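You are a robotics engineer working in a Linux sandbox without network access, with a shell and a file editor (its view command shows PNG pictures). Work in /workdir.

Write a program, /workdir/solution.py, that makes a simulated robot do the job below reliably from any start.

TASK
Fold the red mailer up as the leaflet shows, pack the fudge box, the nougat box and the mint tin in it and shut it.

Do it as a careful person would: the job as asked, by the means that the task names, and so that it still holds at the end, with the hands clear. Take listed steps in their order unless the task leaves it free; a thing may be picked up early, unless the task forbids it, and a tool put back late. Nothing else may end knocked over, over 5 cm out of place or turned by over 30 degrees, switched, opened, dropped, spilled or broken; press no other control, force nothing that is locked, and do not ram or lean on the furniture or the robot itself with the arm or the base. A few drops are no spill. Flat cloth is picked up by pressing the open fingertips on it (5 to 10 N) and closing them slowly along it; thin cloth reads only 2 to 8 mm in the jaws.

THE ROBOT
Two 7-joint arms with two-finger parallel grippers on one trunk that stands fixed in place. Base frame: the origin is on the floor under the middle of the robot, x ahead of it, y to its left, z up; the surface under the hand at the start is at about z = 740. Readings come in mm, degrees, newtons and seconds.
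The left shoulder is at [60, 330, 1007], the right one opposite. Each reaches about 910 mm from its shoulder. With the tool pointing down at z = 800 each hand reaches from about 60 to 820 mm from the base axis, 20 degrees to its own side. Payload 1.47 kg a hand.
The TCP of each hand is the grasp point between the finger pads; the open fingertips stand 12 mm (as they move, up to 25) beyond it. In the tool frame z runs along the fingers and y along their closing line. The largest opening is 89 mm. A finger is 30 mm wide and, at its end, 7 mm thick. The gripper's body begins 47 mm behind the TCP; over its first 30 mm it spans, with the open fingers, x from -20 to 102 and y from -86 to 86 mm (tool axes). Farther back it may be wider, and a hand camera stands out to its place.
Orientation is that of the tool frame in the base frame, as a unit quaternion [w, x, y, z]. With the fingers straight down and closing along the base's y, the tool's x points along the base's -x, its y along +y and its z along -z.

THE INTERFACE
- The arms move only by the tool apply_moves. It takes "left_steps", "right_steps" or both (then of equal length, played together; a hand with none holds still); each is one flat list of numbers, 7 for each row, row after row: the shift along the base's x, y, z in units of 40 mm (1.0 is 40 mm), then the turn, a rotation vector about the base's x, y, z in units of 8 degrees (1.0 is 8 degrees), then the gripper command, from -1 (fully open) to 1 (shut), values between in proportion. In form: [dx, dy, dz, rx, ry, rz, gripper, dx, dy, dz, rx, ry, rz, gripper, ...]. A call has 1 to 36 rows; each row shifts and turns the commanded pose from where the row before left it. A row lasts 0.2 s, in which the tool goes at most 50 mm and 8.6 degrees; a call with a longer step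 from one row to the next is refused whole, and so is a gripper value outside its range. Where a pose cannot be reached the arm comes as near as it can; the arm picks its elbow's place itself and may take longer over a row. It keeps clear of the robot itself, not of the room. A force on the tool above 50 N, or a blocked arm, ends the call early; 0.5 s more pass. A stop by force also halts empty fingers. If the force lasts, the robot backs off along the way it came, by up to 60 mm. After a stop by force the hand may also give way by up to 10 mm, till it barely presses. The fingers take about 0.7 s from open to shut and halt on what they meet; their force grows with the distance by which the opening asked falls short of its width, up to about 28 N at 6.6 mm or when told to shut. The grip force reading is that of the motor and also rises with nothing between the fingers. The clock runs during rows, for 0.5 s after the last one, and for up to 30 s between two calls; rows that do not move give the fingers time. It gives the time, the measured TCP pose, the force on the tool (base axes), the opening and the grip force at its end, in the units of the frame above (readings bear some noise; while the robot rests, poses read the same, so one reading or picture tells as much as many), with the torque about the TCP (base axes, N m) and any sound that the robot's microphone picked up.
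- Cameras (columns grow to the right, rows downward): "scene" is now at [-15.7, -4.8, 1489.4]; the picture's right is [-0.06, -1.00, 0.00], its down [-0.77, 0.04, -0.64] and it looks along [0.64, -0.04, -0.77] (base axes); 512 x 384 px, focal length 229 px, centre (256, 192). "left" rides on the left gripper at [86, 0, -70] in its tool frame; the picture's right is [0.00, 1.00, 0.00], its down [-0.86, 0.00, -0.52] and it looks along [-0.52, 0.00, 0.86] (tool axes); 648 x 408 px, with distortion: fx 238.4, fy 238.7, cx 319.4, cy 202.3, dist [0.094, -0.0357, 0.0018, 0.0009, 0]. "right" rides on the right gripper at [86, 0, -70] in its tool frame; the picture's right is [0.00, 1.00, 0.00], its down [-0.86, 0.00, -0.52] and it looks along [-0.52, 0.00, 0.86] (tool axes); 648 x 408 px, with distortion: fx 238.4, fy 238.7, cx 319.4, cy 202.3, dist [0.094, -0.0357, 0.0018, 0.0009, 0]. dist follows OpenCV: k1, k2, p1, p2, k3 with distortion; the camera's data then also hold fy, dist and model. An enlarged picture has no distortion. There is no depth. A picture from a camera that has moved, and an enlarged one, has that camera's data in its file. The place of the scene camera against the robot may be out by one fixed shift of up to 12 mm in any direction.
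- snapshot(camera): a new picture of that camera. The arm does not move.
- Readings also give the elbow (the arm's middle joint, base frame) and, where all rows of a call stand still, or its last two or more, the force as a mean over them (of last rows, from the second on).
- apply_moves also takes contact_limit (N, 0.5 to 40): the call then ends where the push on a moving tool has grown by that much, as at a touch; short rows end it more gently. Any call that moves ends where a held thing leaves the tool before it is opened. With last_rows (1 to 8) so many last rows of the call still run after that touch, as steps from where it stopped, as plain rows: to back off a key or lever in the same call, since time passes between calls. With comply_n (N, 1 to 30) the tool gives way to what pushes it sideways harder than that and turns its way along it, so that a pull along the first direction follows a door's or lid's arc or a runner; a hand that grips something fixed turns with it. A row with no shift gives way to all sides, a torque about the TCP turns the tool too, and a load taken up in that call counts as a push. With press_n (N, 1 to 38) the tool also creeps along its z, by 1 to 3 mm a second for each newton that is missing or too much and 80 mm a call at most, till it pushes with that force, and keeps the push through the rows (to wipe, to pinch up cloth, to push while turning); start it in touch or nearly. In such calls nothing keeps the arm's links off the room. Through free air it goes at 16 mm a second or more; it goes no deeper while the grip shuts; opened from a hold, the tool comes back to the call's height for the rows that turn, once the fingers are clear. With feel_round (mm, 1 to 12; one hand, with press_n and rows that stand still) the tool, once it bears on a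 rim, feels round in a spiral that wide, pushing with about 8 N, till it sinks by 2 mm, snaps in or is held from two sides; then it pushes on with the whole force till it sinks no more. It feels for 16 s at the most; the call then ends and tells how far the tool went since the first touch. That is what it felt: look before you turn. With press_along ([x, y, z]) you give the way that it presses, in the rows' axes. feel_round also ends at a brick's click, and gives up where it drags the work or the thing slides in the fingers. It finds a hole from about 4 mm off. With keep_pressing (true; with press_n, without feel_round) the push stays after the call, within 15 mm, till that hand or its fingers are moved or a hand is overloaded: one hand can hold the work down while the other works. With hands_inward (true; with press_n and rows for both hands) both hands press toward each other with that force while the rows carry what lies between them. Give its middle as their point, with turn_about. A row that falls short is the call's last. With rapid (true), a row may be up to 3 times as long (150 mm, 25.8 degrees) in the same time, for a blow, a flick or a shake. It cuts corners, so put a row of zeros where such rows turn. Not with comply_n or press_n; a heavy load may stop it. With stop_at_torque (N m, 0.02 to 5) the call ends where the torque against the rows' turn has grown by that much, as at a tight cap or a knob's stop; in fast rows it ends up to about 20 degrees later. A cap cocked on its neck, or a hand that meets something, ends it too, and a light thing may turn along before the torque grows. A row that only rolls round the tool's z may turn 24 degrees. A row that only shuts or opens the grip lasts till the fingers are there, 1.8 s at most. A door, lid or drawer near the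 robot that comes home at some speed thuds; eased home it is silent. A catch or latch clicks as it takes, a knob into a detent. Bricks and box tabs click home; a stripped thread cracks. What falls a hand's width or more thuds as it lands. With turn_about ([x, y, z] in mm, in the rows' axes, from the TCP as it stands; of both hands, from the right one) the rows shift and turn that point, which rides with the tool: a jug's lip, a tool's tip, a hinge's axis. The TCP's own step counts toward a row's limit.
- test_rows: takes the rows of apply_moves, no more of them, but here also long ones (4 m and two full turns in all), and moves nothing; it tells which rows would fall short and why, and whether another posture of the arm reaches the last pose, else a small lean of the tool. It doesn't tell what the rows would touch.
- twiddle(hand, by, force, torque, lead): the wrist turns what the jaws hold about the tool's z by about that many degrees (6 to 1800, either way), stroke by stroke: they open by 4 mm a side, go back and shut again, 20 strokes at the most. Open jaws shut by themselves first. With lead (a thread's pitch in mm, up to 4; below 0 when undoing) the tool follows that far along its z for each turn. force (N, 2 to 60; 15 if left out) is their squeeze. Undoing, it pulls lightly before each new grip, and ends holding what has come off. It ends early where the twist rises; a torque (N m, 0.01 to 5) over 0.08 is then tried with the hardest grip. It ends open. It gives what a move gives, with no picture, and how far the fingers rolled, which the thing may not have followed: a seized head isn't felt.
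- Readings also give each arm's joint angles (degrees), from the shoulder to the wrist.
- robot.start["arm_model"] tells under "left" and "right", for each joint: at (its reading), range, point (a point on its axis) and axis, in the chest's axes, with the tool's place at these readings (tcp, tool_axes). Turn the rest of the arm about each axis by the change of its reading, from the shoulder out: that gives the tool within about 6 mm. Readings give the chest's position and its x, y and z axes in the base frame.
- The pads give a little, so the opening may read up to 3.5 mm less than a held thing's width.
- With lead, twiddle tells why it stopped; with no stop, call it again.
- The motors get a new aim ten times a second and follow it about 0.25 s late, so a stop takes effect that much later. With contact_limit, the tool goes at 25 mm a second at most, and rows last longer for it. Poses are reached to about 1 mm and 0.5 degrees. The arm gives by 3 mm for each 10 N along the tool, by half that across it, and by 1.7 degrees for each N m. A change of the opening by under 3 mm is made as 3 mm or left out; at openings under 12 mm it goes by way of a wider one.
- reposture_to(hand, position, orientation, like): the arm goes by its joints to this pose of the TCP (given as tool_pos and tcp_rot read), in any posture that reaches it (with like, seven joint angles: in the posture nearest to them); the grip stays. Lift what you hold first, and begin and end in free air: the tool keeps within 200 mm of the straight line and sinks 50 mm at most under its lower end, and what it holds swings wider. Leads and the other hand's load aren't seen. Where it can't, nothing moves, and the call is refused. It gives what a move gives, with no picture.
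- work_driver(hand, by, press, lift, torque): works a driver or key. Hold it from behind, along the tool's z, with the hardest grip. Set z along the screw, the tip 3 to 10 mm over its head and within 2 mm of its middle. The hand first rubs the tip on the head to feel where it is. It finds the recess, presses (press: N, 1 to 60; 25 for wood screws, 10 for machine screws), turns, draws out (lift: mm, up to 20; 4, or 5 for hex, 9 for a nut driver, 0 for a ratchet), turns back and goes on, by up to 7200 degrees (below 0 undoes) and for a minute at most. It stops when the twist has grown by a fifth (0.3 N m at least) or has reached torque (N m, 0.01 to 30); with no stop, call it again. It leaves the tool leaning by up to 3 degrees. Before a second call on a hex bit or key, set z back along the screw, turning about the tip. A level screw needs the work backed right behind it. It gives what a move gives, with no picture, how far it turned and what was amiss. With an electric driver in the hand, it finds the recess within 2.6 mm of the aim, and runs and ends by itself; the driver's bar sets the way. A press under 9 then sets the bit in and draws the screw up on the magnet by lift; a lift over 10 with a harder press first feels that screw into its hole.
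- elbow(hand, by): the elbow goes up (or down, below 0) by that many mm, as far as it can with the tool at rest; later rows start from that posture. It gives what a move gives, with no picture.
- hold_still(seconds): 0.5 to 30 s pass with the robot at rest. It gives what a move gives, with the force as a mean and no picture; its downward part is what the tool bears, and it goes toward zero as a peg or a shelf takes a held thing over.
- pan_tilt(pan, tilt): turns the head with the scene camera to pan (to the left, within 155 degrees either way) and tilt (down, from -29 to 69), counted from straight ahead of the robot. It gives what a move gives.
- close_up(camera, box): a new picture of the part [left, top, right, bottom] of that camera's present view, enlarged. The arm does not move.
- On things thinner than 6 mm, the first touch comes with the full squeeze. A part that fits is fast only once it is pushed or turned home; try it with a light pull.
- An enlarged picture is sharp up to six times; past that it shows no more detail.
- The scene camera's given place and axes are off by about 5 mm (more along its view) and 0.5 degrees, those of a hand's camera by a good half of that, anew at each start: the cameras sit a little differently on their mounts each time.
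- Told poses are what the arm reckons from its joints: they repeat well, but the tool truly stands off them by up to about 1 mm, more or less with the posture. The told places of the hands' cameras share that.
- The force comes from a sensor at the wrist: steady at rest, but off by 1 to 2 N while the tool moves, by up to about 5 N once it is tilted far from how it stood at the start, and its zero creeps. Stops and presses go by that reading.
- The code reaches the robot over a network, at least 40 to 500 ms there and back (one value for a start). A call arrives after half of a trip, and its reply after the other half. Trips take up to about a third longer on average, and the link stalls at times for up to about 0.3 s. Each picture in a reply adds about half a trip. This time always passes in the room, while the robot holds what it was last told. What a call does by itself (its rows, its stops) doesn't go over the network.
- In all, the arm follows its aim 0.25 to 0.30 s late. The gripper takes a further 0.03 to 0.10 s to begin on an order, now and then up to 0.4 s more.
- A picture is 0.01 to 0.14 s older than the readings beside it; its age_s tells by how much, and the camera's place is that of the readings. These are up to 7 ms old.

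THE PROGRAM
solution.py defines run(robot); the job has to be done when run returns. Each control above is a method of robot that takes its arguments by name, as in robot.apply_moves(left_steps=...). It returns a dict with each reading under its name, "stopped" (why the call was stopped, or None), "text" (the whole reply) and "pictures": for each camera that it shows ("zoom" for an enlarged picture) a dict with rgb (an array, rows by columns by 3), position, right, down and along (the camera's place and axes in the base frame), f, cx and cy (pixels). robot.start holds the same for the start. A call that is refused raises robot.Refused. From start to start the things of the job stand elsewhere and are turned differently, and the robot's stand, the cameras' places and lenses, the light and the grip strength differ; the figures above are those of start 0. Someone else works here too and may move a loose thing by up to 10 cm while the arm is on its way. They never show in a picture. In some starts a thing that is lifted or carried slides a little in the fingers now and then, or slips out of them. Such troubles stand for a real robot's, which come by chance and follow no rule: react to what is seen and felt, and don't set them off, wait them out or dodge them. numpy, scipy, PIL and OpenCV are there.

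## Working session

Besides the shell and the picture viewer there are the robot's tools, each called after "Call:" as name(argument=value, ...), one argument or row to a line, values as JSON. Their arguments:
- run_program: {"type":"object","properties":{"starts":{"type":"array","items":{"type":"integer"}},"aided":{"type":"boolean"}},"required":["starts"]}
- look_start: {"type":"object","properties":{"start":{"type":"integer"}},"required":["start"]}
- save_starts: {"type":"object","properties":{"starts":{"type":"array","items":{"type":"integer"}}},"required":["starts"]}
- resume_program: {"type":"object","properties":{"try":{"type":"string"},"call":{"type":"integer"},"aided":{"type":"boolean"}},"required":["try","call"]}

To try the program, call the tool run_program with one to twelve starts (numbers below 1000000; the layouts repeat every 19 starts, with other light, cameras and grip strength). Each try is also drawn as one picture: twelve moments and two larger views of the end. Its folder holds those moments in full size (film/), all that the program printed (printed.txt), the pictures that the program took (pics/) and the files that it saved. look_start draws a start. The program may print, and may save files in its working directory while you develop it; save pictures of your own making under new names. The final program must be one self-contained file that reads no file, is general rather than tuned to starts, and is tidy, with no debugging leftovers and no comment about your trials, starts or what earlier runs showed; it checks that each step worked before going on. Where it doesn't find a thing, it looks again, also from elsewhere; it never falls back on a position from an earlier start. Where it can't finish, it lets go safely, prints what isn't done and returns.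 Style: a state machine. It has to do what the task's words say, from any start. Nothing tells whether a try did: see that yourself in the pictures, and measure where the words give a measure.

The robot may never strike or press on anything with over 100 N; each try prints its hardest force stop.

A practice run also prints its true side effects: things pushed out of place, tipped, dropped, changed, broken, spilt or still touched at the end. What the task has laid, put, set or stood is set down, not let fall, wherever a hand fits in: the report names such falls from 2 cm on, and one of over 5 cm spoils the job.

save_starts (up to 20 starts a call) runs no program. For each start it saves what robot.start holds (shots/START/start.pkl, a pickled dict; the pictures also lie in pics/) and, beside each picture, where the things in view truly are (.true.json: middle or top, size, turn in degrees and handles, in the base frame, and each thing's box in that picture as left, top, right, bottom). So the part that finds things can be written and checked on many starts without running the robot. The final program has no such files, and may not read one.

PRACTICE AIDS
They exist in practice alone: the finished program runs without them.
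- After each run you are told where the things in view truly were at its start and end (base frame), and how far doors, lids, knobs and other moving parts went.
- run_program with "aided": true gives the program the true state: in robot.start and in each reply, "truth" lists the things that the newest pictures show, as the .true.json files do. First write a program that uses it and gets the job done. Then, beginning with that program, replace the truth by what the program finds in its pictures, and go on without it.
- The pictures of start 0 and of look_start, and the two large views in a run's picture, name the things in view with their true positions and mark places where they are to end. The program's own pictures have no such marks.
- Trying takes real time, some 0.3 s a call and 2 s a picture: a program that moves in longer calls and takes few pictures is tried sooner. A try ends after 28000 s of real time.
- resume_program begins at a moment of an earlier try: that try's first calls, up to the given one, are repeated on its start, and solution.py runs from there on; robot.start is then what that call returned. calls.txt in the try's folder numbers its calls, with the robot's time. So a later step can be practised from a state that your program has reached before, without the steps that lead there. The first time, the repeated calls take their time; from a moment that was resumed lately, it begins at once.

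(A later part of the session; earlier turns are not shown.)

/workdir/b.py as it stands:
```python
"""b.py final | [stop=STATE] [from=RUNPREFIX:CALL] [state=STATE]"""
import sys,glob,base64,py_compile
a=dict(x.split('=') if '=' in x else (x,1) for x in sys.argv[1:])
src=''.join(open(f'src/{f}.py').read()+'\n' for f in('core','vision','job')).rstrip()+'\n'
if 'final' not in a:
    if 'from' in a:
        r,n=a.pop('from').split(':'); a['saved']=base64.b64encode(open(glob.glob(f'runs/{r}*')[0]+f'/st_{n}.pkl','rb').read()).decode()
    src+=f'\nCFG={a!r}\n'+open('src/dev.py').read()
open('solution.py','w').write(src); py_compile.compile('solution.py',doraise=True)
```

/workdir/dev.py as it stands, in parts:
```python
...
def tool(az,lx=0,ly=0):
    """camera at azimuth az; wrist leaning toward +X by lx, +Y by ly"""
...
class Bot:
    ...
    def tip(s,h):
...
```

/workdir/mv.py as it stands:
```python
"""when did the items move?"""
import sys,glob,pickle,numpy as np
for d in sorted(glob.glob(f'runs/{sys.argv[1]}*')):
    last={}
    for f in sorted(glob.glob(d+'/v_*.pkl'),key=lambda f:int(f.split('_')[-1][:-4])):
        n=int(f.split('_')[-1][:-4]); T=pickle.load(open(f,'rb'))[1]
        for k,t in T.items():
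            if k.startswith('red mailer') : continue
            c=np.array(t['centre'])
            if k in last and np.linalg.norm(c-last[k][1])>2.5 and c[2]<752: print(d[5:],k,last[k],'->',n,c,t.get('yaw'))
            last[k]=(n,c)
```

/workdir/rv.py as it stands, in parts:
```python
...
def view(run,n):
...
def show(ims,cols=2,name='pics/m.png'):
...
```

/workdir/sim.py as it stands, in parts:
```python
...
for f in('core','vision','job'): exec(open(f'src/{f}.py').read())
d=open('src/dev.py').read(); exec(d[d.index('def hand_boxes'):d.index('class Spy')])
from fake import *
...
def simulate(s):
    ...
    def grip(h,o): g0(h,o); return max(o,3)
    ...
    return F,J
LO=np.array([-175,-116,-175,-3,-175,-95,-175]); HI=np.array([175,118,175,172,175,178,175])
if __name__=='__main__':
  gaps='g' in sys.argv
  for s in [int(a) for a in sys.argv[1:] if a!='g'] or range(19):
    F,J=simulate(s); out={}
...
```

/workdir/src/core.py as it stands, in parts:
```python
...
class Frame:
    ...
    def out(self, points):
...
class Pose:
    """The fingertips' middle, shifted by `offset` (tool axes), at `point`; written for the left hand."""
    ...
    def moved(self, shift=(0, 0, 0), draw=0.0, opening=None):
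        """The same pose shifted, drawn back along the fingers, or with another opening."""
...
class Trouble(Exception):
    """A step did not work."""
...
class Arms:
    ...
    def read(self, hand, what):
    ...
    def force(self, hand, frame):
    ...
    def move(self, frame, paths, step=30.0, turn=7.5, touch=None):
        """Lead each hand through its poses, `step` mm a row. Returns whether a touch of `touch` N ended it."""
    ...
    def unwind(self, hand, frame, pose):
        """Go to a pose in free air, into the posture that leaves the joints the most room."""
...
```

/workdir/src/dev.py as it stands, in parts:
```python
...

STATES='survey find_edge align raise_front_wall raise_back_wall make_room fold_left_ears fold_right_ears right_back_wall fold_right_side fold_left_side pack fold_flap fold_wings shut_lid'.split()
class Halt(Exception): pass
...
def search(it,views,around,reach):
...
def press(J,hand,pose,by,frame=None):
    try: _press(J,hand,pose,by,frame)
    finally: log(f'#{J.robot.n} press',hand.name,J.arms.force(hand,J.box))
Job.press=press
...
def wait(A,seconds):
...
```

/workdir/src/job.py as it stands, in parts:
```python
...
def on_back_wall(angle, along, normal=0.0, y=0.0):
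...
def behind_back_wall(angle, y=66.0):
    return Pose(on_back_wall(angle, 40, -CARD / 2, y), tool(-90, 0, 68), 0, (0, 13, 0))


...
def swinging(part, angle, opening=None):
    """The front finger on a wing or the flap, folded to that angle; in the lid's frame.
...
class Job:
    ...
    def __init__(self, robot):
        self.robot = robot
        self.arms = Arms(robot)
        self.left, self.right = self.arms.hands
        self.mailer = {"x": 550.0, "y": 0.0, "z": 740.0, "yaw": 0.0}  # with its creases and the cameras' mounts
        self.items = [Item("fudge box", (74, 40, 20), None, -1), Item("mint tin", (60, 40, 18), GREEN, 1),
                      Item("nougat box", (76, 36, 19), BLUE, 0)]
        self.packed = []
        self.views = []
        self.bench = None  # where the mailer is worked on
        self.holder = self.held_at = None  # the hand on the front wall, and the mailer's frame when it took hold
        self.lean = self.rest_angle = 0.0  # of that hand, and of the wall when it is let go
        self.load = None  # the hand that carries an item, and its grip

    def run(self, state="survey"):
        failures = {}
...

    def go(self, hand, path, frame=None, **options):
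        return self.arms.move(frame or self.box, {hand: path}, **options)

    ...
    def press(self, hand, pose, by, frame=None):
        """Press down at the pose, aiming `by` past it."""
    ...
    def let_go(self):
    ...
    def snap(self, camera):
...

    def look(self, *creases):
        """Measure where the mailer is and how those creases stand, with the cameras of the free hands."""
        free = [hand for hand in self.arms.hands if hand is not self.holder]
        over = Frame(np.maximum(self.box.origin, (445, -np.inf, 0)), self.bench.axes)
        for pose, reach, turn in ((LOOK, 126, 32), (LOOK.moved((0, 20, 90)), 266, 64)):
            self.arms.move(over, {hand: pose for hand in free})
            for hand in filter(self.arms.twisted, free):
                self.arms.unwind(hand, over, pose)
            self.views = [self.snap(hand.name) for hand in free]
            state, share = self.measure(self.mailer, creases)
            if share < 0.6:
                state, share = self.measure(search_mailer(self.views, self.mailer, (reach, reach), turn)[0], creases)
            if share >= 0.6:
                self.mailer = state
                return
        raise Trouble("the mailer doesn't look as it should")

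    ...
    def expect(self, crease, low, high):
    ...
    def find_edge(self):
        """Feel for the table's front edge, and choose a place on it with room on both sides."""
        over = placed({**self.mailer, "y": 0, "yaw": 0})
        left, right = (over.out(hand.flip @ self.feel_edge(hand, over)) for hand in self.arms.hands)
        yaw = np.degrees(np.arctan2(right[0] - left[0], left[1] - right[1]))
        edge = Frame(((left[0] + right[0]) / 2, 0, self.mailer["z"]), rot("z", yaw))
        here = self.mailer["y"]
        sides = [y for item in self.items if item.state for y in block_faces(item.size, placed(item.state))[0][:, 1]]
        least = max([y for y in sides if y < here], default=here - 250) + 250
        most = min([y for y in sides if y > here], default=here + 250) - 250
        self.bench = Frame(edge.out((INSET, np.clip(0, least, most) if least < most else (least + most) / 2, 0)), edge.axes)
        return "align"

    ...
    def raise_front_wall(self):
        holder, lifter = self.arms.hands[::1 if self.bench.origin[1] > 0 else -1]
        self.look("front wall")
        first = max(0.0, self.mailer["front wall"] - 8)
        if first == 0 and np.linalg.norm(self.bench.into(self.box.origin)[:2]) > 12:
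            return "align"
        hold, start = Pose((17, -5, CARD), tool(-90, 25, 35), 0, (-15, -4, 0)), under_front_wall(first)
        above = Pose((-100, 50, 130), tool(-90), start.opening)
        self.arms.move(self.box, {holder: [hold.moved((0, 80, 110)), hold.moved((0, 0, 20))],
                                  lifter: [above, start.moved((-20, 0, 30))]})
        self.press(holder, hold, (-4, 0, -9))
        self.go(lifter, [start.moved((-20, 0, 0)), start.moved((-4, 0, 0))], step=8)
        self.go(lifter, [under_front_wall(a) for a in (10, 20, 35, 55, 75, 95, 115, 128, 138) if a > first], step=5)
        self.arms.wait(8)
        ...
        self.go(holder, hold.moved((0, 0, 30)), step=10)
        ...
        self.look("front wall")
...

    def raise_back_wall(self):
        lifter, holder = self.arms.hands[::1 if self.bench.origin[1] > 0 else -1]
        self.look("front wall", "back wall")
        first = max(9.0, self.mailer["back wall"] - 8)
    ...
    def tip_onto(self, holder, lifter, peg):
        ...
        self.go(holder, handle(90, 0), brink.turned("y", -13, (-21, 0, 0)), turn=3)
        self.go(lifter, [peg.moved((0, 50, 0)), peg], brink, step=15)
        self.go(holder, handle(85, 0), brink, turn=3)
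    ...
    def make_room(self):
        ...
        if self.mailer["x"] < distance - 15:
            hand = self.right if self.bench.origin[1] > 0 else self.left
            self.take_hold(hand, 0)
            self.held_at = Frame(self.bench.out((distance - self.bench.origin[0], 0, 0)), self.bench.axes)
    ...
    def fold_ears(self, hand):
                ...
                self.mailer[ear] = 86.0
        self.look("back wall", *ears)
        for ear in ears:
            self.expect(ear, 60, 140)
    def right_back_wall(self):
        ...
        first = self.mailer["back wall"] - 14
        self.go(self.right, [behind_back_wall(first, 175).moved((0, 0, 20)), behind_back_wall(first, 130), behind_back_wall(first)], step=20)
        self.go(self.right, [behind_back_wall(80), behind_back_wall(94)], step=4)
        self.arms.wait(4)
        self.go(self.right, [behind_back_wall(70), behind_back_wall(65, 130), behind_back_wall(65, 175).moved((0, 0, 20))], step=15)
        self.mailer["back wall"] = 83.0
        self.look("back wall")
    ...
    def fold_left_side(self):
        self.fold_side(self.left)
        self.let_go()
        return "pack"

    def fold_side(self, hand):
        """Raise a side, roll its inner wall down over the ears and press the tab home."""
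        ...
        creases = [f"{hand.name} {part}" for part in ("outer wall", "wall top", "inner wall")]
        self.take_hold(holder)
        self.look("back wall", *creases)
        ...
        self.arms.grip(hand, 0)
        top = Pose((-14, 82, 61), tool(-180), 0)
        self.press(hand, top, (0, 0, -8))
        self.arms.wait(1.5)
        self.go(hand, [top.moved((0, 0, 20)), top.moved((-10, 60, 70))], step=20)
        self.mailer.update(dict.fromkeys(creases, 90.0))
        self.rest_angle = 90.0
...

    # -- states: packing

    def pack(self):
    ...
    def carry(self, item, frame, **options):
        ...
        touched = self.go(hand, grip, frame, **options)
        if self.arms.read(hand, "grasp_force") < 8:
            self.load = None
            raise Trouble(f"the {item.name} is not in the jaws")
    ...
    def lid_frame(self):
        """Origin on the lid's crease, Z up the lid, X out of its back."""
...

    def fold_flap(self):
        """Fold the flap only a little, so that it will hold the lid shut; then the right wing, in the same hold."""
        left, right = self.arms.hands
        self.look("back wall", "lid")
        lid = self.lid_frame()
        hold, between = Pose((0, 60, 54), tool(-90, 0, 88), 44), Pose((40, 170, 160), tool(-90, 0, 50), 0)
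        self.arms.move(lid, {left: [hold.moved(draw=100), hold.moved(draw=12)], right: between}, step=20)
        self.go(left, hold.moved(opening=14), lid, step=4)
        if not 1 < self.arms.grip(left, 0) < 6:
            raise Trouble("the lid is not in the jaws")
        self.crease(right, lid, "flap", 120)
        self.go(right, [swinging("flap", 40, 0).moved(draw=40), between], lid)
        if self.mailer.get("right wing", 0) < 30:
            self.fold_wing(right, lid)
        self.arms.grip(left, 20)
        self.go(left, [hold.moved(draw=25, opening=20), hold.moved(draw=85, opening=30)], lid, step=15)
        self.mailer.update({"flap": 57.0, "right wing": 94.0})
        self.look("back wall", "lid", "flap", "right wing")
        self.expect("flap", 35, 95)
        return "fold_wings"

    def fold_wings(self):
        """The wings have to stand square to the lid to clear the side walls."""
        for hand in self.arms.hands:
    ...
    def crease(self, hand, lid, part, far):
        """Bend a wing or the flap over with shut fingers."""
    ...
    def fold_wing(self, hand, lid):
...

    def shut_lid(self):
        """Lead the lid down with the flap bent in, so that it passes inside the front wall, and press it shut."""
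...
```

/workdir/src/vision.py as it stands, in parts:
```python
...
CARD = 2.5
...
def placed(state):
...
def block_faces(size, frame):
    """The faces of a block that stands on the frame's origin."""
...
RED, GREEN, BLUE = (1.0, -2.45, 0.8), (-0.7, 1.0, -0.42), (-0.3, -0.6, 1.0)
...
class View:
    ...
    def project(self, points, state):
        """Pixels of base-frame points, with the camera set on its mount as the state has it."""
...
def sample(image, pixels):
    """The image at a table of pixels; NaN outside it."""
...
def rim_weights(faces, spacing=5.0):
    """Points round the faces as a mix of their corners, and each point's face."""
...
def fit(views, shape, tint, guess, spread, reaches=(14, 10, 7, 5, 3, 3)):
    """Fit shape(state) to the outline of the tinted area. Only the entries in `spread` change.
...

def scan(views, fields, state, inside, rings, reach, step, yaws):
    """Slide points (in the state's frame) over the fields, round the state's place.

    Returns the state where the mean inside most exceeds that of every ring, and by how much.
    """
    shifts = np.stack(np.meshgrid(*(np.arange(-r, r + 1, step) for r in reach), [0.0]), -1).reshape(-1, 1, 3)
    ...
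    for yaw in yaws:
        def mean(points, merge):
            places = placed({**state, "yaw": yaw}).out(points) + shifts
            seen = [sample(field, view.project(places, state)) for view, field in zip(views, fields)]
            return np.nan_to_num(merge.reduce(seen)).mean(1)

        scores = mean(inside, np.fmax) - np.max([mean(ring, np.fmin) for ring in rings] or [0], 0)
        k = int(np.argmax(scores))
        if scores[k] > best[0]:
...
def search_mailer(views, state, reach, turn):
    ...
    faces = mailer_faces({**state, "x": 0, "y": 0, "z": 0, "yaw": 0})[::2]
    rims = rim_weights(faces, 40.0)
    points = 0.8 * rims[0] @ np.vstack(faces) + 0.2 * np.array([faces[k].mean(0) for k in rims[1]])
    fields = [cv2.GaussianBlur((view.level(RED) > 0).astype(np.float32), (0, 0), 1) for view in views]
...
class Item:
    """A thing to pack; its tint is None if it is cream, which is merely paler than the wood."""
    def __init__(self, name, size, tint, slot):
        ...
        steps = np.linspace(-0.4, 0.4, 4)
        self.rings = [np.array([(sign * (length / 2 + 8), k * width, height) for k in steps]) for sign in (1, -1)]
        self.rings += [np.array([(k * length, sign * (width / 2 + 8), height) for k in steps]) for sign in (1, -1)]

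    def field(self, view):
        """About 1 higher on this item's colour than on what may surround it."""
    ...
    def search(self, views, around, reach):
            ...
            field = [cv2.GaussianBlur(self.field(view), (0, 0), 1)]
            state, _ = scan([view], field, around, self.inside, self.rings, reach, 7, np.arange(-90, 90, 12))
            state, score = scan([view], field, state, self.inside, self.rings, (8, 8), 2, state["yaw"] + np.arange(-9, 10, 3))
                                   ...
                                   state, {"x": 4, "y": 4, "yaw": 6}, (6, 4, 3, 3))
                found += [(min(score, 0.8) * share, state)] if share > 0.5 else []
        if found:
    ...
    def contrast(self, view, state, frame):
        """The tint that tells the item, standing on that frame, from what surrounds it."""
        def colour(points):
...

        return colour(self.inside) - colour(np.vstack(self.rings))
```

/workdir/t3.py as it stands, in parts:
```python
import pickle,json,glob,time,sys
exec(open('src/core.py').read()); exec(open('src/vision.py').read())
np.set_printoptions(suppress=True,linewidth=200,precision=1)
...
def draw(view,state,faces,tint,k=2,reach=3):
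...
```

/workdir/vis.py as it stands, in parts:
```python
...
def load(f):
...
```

View /workdir/pics/m.png

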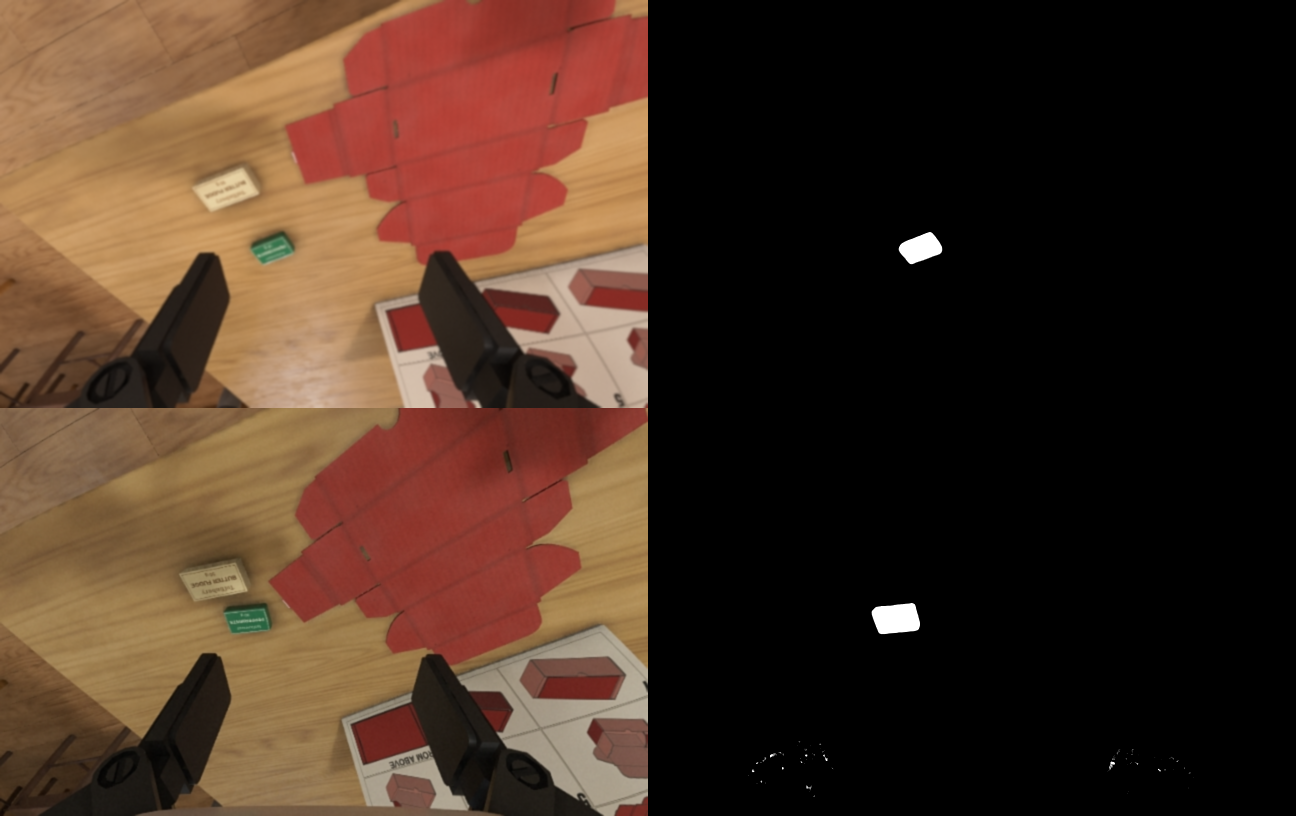

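```bash
cd /workdir && python3 - <<'EOF'
s=open('src/vision.py').read()
s=s.replace('''    Returns the state where the mean inside most exceeds that of every ring, and by how much.
''','''    Returns the state where the mean inside most exceeds that along every rim, and by how much. A rim is
    given at several heights, and its lowest reading counts.
''').replace("def scan(views, fields, state, inside, rings, reach","def scan(views, fields, state, inside, rims, reach")
s=s.replace('''        def mean(points, merge):
            places = placed({**state, "yaw": yaw}).out(points) + shifts
            seen = [sample(field, view.project(places, state)) for view, field in zip(views, fields)]
            return np.nan_to_num(merge.reduce(seen)).mean(1)

        scores = mean(inside, np.fmax) - np.max([mean(ring, np.fmin) for ring in rings] or [0], 0)
''','''        def mean(layers, merge):
            seen = [sample(field, view.project(places + shifts, state)) for view, field in zip(views, fields)
                    for places in placed({**state, "yaw": yaw}).out(layers)]
            return np.nan_to_num(merge.reduce(seen)).mean(1)

        scores = mean([inside], np.fmax) - np.max([mean(rim, np.fmin) for rim in rims] or [0], 0)
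''')
s=s.replace('''        self.rings = [np.array([(sign * (length / 2 + 8), k * width, height) for k in steps]) for sign in (1, -1)]
        self.rings += [np.array([(k * length, sign * (width / 2 + 8), height) for k in steps]) for sign in (1, -1)]
''','''        self.rims = [[[(sign * (length / 2 + 8), k * width, z) for k in steps] for z in (0, height)] for sign in (1, -1)]
        self.rims += [[[(k * length, sign * (width / 2 + 8), z) for k in steps] for z in (0, height)] for sign in (1, -1)]
''').replace("self.inside, self.rings,","self.inside, self.rims,").replace("colour(np.vstack(self.rings))","colour(np.reshape(self.rims, (-1, 3)))")
s=s.replace('''    rims = rim_weights(faces, 40.0)
    points = 0.8 * rims[0] @ np.vstack(faces) + 0.2 * np.array([faces[k].mean(0) for k in rims[1]])''','''    mix, owners = rim_weights(faces, 40.0)
    points = 0.8 * mix @ np.vstack(faces) + 0.2 * np.array([faces[k].mean(0) for k in owners])''')
open('src/vision.py','w').write(s)

s=open('src/job.py').read()
s=s.replace('''        if self.arms.read(hand, "grasp_force") < 8:
''','''        if self.arms.read(hand, "grasp_force") < 1.5 and self.arms.read(hand, "opening") < grip.opening + 1:
''')
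s=s.replace('''        self.go(self.right, [behind_back_wall(first, 175).moved((0, 0, 20)), behind_back_wall(first, 130), behind_back_wall(first)], step=20)
''','''        self.go(self.right, [behind_back_wall(first, y) for y in (150, 100, 66)], step=20)
''').replace('''        self.go(self.right, [behind_back_wall(70), behind_back_wall(65, 130), behind_back_wall(65, 175).moved((0, 0, 20))], step=15)
''','''        self.go(self.right, [behind_back_wall(65, y) for y in (66, 100, 150)], step=15)
''').replace('''    return Pose(on_back_wall(angle, 40, -CARD / 2, y), tool(-90, 0, 68), 0, (0, 13, 0))
''','''    """Shut fingers behind the back wall; farther out they keep higher, over whatever lies on the table."""
    return Pose(on_back_wall(angle, 40, -CARD / 2, y) + (0, 0, 0.4 * (y - 66)), tool(-90, 0, 68), 0, (0, 13, 0))
''')
s=s.replace("[peg.moved((0, 50, 0)), peg]","[peg.moved((0, 40, 8)), peg]")
s=s.replace("default=here - 250) + 250","default=here - 258) + 258").replace("default=here + 250) - 250","default=here + 258) - 258")

# ears: a second picture from farther back
s=s.replace('''    def look(self, *creases):
        """Measure where the mailer is and how those creases stand, with the cameras of the free hands."""
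''','''    def look(self, *creases, twice=False):
        """Measure where the mailer is and how those creases stand, with the cameras of the free hands.

        Looking twice adds a view from farther back, which shows what the first one sees edge-on.
        """
''').replace('''            self.arms.move(over, {hand: pose for hand in free})
            for hand in filter(self.arms.twisted, free):
                self.arms.unwind(hand, over, pose)
            self.views = [self.snap(hand.name) for hand in free]
''','''            self.views = []
            for place in [pose.moved((100, 10, 0))] * twice + [pose]:
                self.arms.move(over, dict.fromkeys(free, place))
                for hand in filter(self.arms.twisted, free):
                    self.arms.unwind(hand, over, place)
                self.views += [self.snap(hand.name) for hand in free]
''').replace('''        self.look("back wall", *ears)
''','''        self.look("back wall", *ears, twice=True)
''')

# both tabs pressed home together
s=s.replace('''        self.fold_side(self.left)
        self.let_go()
        return "pack"
''','''        self.fold_side(self.left)
        return "seat_tabs"
''').replace('''    # -- states: packing
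''','''    def seat_tabs(self):
        """The first side may ride on its back ear till the second has drawn the back wall upright: press both again."""
        self.let_go()
        self.look()
        for hand in self.arms.hands:
            self.press_top(hand)
        self.look("back wall")
        self.expect("back wall", 82, 100)
        return "pack"

    def press_top(self, hand):
        top = Pose((-14, 82, 61), tool(-180), 0)
        self.go(hand, top.moved((-10, 20, 60)))
        self.press(hand, top, (0, 0, -8))
        self.arms.wait(1.5)
        self.go(hand, [top.moved((0, 0, 20)), top.moved((-10, 60, 70))], step=20)

    # -- states: packing
''').replace('''        top = Pose((-14, 82, 61), tool(-180), 0)
        self.press(hand, top, (0, 0, -8))
        self.arms.wait(1.5)
        self.go(hand, [top.moved((0, 0, 20)), top.moved((-10, 60, 70))], step=20)
        self.mailer.update(dict''','''        self.press_top(hand)
        self.mailer.update(dict''')
s=s.replace('''        self.go(hand, top.moved((-10, 20, 60)))
        self.press(hand, top''','''        self.go(hand, top.moved((0, 0, 30)))
        self.press(hand, top''')
open('src/job.py','w').write(s)
d=open('src/dev.py').read()
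d=d.replace("fold_left_side pack","fold_left_side seat_tabs pack").replace("J.arms.force(hand,J.box))","J.arms.force(hand,J.box),'z',J.arms.tip(hand,frame or J.box,pose.offset)[2]-pose.point[2])")
open('src/dev.py','w').write(d)
EOF
cat > ti.py <<'EOF'
"""replay item searches"""
from rv import *
SZ={'fudge box':((74,40,20),None),'mint tin':((60,40,18),GREEN),'nougat box':((76,36,19),BLUE)}
for r in sys.argv[1:]:
  for d in sorted(glob.glob(f'runs/{r}*')):
    for f in sorted(glob.glob(d+'/i_*.pkl'),key=lambda f:int(f.split('_')[-2])):
        ns,name,around,reach,ok,s,t=pickle.load(open(f,'rb')); it=Item(name,*SZ[name],0); t0=time.time()
        try: V=[view(d[5:],n) for n in ns]
        except Exception as e: print(f,'skip'); continue
        ok2=it.search(V,around,reach); s2=it.state
        e=lambda s:np.array([s['x']-t['centre'][0],s['y']-t['centre'][1],(s['yaw']-t['yaw']+90)%180-90]) if t else '?'
        print(d[5:],ns[-1],name,ok and e(s),ok2 and e(s2),f'{time.time()-t0:.1f}s')
EOF
python3 ti.py 043_start5 043_start12 043_start6 041; python3 t5.py
```

```text
043_start5 12 fudge box [ 0.7 -1.2 -0.5] [ 0.8 -1.4 -0.6] 0.9s
043_start5 12 nougat box [ 0.6  3.  -0.2] [ 0.9  3.6 -1.7] 0.8s
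043_start5 12 mint tin False False 0.8s
043_start12 12 fudge box [-0.   0.3  0.6] [0.  0.3 0.6] 0.9s
043_start12 12 nougat box [-0.2 -0.4 -0.8] [-0.3 -0.4 -0.5] 0.9s
043_start12 12 mint tin False False 0.9s
043_start6 12 fudge box [-0.7  0.   0.2] [-0.7  0.   0.2] 1.0s
043_start6 12 nougat box [-0.3  1.9 -0.2] [-0.3  2.  -0.3] 1.0s
043_start6 12 mint tin [-0.8  1.9  1.3] [-0.9  1.9  1.3] 1.0s
041_start17 220 fudge box [-0.5  1.2 -0.1] False 0.2s
runs/041_start17/i_237_fudg.pkl skip
041_start17 242 mint tin [-1.6  2.1 -0.1] False 0.1s
runs/041_start17/i_258_mint.pkl skip
runs/041_start17/i_263_noug.pkl skip
runs/041_start17/i_280_noug.pkl skip
0 [ 1.6 -3.2  0.2] [-0.5 -2.4 -0.5] [-1.1 -3.5  1.8] 3.0
1 [-1.2  0.4 -0.2] [-1.9  1.  -0.2] [ 3.9  0.3 -0.1] 2.6
2 None None None 2.4
3 [ 0.2  2.9 -0.4] [-1.6  2.3 -0.2] [-2.8  0.9  0.3] 2.1
4 [-2.3  3.6  0.4] [-4.7  4.3  0.3] [-4.   0.1 -0.1] 2.4
5 [ 1.9 -2.2  1.8] [-2.5 -0.6  0.4] [-5.3 -3.6 -2. ] 2.2
6 [ 1.8 -1.8 -4.4] [2.1 4.7 0.4] [-0.7 -1.8 -0.3] 2.5
7 [-3.7 -1.4  0.3] [-8.   0.2 -1.2] [-7.1 -9.1 -1.8] 2.2
8 [ 1.5 -4.2 -0.8] [-2.6 -5.3 -2.1] [1. 0. 1.] 2.4
9 [-3.1 -1.5  0.3] [-3.6 -0.9 -1. ] [-3.7 -0.5  0.5] 2.0
10 [-1.3 -3.8  0.1] [-2.9  2.9  3.4] [-2.  -6.4  0.9] 2.3
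11 [ 1.6 -0.1 -1.1] [-2.  -0.  -1.6] [-4.8 -0.5  0.6] 2.1
12 [-0.8  2.1 -0.4] [-2.6  2.6  0.5] [ 3.7 -2.  -0.4] 2.3
13 [-1.6 -0.8 -0.6] [-4.4 -0.2 -0.2] [-0.5  2.   0. ] 2.0
14 [ 0.9  3.1 -0.2] [ 0.7  2.9 -0.7] [ 6.2 -3.1 -2.6] 2.4
15 None [-2.2  2.6  0.9] [-3.1  3.1  0.7] 2.1
16 [ 5.2 -0.2  0.4] [ 3.9 -0.6 -1.3] [ 1.1 -2.2 -1.3] 2.6
17 None [ 1.1 -2.5  0.6] [-0.3 -2.1  0.2] 2.2
18 [-4.3 -3.5  0.3] [-6.4 -3.  -0.9] [ 3.9 -3.5  1.3] 2.5
```

```bash
cd /workdir && (python3 sim.py g 1 2 5 6 7 9 10 12 16 17 2>&1 | cut -c1-400) & (cd /workdir; python3 clr.py 0 1 8 12 13 15 18); wait
```

```text
0 
1 fold_right_side r fudg 0
8 fold_right_side r fudg 0
12 
13 
15 
18 
1 [337.   0.] 676s find_edge l q4=168 | align l q4=170 | align r q4=170 | raise_front_wall l q3=175 | raise_back_wall l q4=166 | make_room l q3=175 | pack r q7=-174
2 [540.   0.] 646s 
5 [550.   0.] 642s 
6 [340. 107.] 678s find_edge l q4=168 | align l q4=171 | align r q3=175 | raise_back_wall r q3=175 | make_room r q3=172 | pack r q7=-175
7 [460.  83.] 653s 
9 [432. 111.] 674s fold_left_side l q7=-170
10 [492. 111.] 659s fold_left_side l q7=-171 | fold_flap r q4=-3 ERR215
12 [ 500. -133.] 651s fold_right_side r q7=-171 | pack r q7=-171
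16 [392. -74.] 674s raise_back_wall l q3=174 | fold_right_side r q7=-175
17 [340.   0.] 677s find_edge r q3=175 | align l q4=166 | align r q3=175 | raise_front_wall l q3=175 | make_room l q3=175 | pack r q7=-175
```

```bash
cd /workdir && python3 - <<'EOF'
from rv import *
ims=[]
for r in('043_start5','043_start12'):
    ns,name,around,reach,ok,s,t=pickle.load(open(f'runs/{r}/i_12_mint.pkl','rb')); it=Item('mint tin',(60,40,18),GREEN,1)
    for n in ns:
        v=view(r,n); field=[cv2.GaussianBlur(it.field(v),(0,0),1)]
        st,sc=scan([v],field,around,it.inside,it.rims,reach,7,np.arange(-90,90,12))
        st,sc2=scan([v],field,st,it.inside,it.rims,(8,8),2,st['yaw']+np.arange(-9,10,3))
        tint=it.contrast(v,st,placed(st))
        f,sh=fit([v],lambda at:block_faces(it.size,placed(at)),tint,st,{"x":4,"y":4,"yaw":6},(6,4,3,3))
        print(r,n,[round(st[k]) for k in('x','y','yaw')],t['centre'],t['yaw'],round(sc,2),round(sc2,2),sh,np.round(tint,2))
        if n==12:
            c=v.project(np.array(t['centre']),st).astype(int); im=draw(v,f,block_faces(it.size,placed(f)),tint,6)
            ims.append(im[(c[1]-35)*6:(c[1]+35)*6,(c[0]-50)*6:(c[0]+50)*6])
show(ims)
EOF
```

```text
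043_start5 11 [452, -492, -99] [700.0, -335.0, 749.0] -85.0 0.0 0.0 0.0 [nan nan nan]
043_start5 12 [696, -333, -84] [700.0, -335.0, 749.0] -85.0 0.93 1.0 0.4375 [-0.2  0.1  0.2]
043_start12 11 [428, -599, -99] [623.0, -404.0, 749.0] -103.0 0.0 0.0 0.0 [nan nan nan]
043_start12 12 [620, -400, 78] [623.0, -404.0, 749.0] -103.0 0.99 1.0 0.46 [-0.2  0.1  0.2]<string>:301: RuntimeWarning: All-NaN slice encountered
```

View /workdir/pics/m.png

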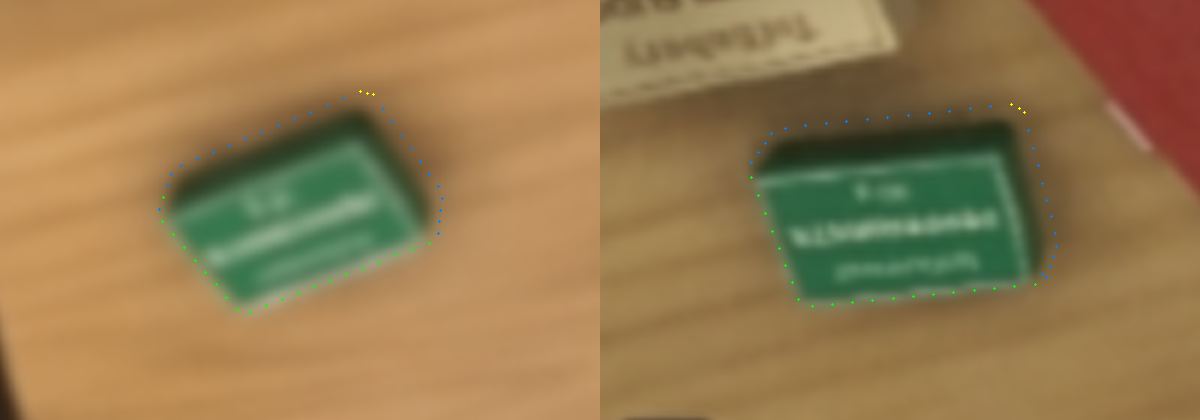

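```bash
cd /workdir && python3 - <<'EOF'
s=open('src/vision.py').read()
s=s.replace("if share > 0.5 else []","if share > (0.3 if self.tint else 0.5) else []")
open('src/vision.py','w').write(s)
EOF
python3 ti.py 043_start5 043_start12 2>&1 | grep mint; python3 - <<'EOF'
import sys; sys.argv=['x']
exec(open('/workdir/sim.py').read().split("LO=np.array")[0])
F,J=simulate(10); k0=None
rows=[(t,tr['right']) for t,tr in F.trace if t=='fold_flap']
for k,(t,(q,p,R,op,e)) in enumerate(rows[::2]): 
    if k<45: print(k,np.round(q).astype(int),np.round(p).astype(int),round(e))
EOF
```

```text
043_start5 12 mint tin False [-1.8  0.9  0.9] 0.9s
043_start12 12 mint tin False [-1.4  2.7  0.2] 1.1s
0 [-78  63  89 145  -2  24 -84] [450 -93 917] 0
1 [-73  59  89 138  -2  28 -81] [483 -89 932] 0
2 [-67  55  88 130  -1  32 -78] [515 -85 946] 0
3 [-61  52  85 121  -2  37 -75] [548 -81 960] 0
4 [-55  50  82 111  -2  42 -73] [581 -78 974] 0
5 [-55  50  82 111  -2  42 -73] [581 -78 974] 0
6 [-55  50  82 111  -2  42 -73] [581 -78 974] 0
7 [-55  50  82 111  -2  42 -73] [581 -78 974] 0
8 [-55  50  82 111  -2  42 -73] [581 -78 974] 0
9 [-50  46  80 109  -4  43 -69] [580 -58 976] 0
10 [-37  39  73 103  -7  48 -60] [577 -18 979] 0
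11 [-21  37  63  92 -13  56 -51] [575  22 981] 0
12 [ -4  40  55  78 -21  68 -42] [573  61 984] 0
13 [ 16  49  47  54 -29  85 -38] [570 101 987] 0
14 [ 40  69  21   8 -20 104 -47] [569 121 972] 0
15 [ 43  77  21  -3 -21 106 -48] [568 121 938] 0
16 [ 43  77  22  -3 -21 107 -48] [559 121 939] 4
17 [ 43  77  22  -3 -21 107 -48] [549 121 938] 9
18 [ 43  77  22  -3 -21 107 -48] [539 121 937] 14
19 [ 43  77  22  -3 -21 107 -48] [530 121 933] 19
20 [ 43  77  22  -3 -21 107 -48] [520 121 931] 24
21 [ 43  77  22  -3 -21 107 -48] [510 121 932] 28
22 [ 43  77  22  -3 -21 107 -48] [505 121 924] 32
23 [ 43  77  22  -3 -21 107 -48] [504 121 915] 34
24 [ 43  77  22  -3 -21 107 -48] [497 121 907] 39
25 [ 43  77  22  -3 -21 107 -48] [500 121 898] 39
26 [ 43  77  22  -3 -21 107 -48] [496 121 909] 39
27 [ 43  77  22  -3 -21 107 -48] [505 121 921] 33
28 [ 43  77  22  -3 -21 107 -48] [510 121 932] 28
29 [ 43  77  22  -3 -21 107 -48] [528 121 932] 20
30 [ 43  77  22  -3 -21 107 -48] [529 121 972] 11
31 [ 43  77  22  -3 -21 107 -48] [544  64 973] 54
32 [ 43  77  22  -3 -21 107 -48] [558   8 973] 87
33 [ 43  77  22  -3 -21 107 -48] [573 -49 974] 107
34 [ 43  77  22  -3 -21 107 -48] [579 -76 957] 119
35 [ 43  77  22  -3 -21 107 -48] [575 -72 922] 129
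36 [ 43  77  22  -3 -21 107 -48] [571 -68 888] 130
37 [ 43  77  22  -3 -21 107 -48] [567 -64 853] 122
38 [ 43  77  22  -3 -21 107 -48] [567 -31 852] 121
39 [ 43  77  22  -3 -21 107 -48] [560 -14 851] 124
40 [ 43  77  22  -3 -21 107 -48] [547 -13 852] 132
41 [ 43  77  22  -3 -21 107 -48] [537 -11 852] 139
42 [ 43  77  22  -3 -21 107 -48] [526 -10 852] 145
43 [ 43  77  22  -3 -21 107 -48] [515 -11 853] 153
44 [ 43  77  22  -3 -21 107 -48] [509  -3 853] 155
```

```bash
cd /workdir && python3 - <<'EOF'
s=open('src/job.py').read()
a=s.index('    def fold_flap(self):'); b=s.index('    def fold_wings(self):')
s=s[:a]+'''    def fold_flap(self):
        """Fold the flap only a little, so that it will hold the lid shut; then one wing, in the same hold."""
        hand, holder = self.near_and_far()
        wing = f"{hand.name} wing"
        self.look("back wall", "lid")
        lid = self.lid_frame()
        hold, between = Pose((0, 60, 54), tool(-90, 0, 88), 44), Pose((40, 170, 160), tool(-90, 0, 50), 0)
        self.arms.move(lid, {holder: [hold.moved(draw=100), hold.moved(draw=12)], hand: between}, step=20)
        self.go(holder, hold.moved(opening=14), lid, step=4)
        if not 1 < self.arms.grip(holder, 0) < 6:
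            raise Trouble("the lid is not in the jaws")
        self.crease(hand, lid, "flap", 120)
        self.go(hand, [swinging("flap", 40, 0).moved(draw=40), between], lid)
        if self.mailer.get(wing, 0) < 30:
            self.fold_wing(hand, lid)
        self.arms.grip(holder, 20)
        self.go(holder, [hold.moved(draw=25, opening=20), hold.moved(draw=85, opening=30)], lid, step=15)
        self.mailer.update({"flap": 57.0, wing: 94.0})
        self.look("back wall", "lid", "flap", wing)
        self.expect("flap", 35, 95)
        return "fold_wings"

'''+s[b:]
a=s.index('    def shut_lid(self):')
t=s[a:].replace("left, right = self.arms.hands","hand, holder = self.near_and_far()").replace("(right)","(holder)").replace("self.go(left,","self.go(hand,")
s=s[:a]+t
s=s.replace('''        holder, lifter = self.arms.hands[::1 if self.bench.origin[1] > 0 else -1]
''','''        holder, lifter = self.near_and_far()
''').replace('''        lifter, holder = self.arms.hands[::1 if self.bench.origin[1] > 0 else -1]
''','''        lifter, holder = self.near_and_far()
''').replace('''            hand = self.right if self.bench.origin[1] > 0 else self.left
''','''            _, hand = self.near_and_far()
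''').replace('''    def go(self, hand, path''','''    def near_and_far(self):
        """The hand on the side where the mailer is worked on, and the other one."""
        return self.arms.hands[::1 if self.bench.origin[1] > 0 else -1]

    def go(self, hand, path''')
open('src/job.py','w').write(s)
s=open('sim.py').read()
s=s.replace("LO=np.array([-175,-116,-175,-3,","LO=np.array([-175,-116,-175,40,")
s=s.replace("  gaps='g' in sys.argv\n  for s in [int(a) for a in sys.argv[1:] if a!='g'] or range(19):","  gaps='g' in sys.argv\n  for s in [int(a) for a in sys.argv[1:] if a!='g'] or range(19):")
open('sim.py','w').write(s)
EOF
(python3 sim.py g 0 1 2 3 4 5 6 7 8 9 | cut -c1-400) > /tmp/a.txt & python3 sim.py g 10 11 12 13 14 15 16 17 18 | cut -c1-400 > /tmp/b.txt; wait; cat /tmp/a.txt /tmp/b.txt
```

```text
0 [497. -38.] 647s 
1 [337.   0.] 676s find_edge l q4=168 | align l q4=170 | align r q4=170 | raise_front_wall l q3=175 | raise_back_wall l q4=166 | make_room l q3=175 | pack r q7=-174
2 [540.   0.] 646s 
3 [484. -37.] 659s 
4 [447.  -1.] 658s 
5 [550.   0.] 642s raise_back_wall r q4=42
6 [340. 107.] 681s find_edge l q4=168 | align l q4=171 | align r q3=175 | raise_back_wall r q3=175 | make_room r q3=172 | pack r q7=-175
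7 [460.  83.] 653s 
8 [387. -21.] 676s align r q4=166 | raise_front_wall l q3=175 | raise_back_wall l q3=174 | make_room l q3=169
9 [432. 111.] 674s fold_left_side l q7=-170
10 [492. 111.] 656s fold_left_side l q7=-171
11 [334.  96.] 681s find_edge l q4=167 | align l q4=172 | raise_back_wall r q3=175 | make_room r q3=175 | pack r q3=175
12 [ 500. -133.] 651s fold_right_side r q7=-171 | pack r q7=-171
13 [450.  21.] 656s 
14 [387.   1.] 670s align l q3=169 | raise_front_wall r q3=175 | raise_back_wall r q3=169 | make_room r q3=169
15 [484.  55.] 654s 
16 [392. -74.] 674s raise_back_wall l q3=174 | fold_right_side r q7=-175
17 [340.   0.] 677s find_edge r q3=175 | align l q4=166 | align r q3=175 | raise_front_wall l q3=175 | make_room l q3=175 | pack r q7=-175
18 [450.  32.] 656s 
```

```bash
cd /workdir; python3 b.py
```

```text
(no output)
```

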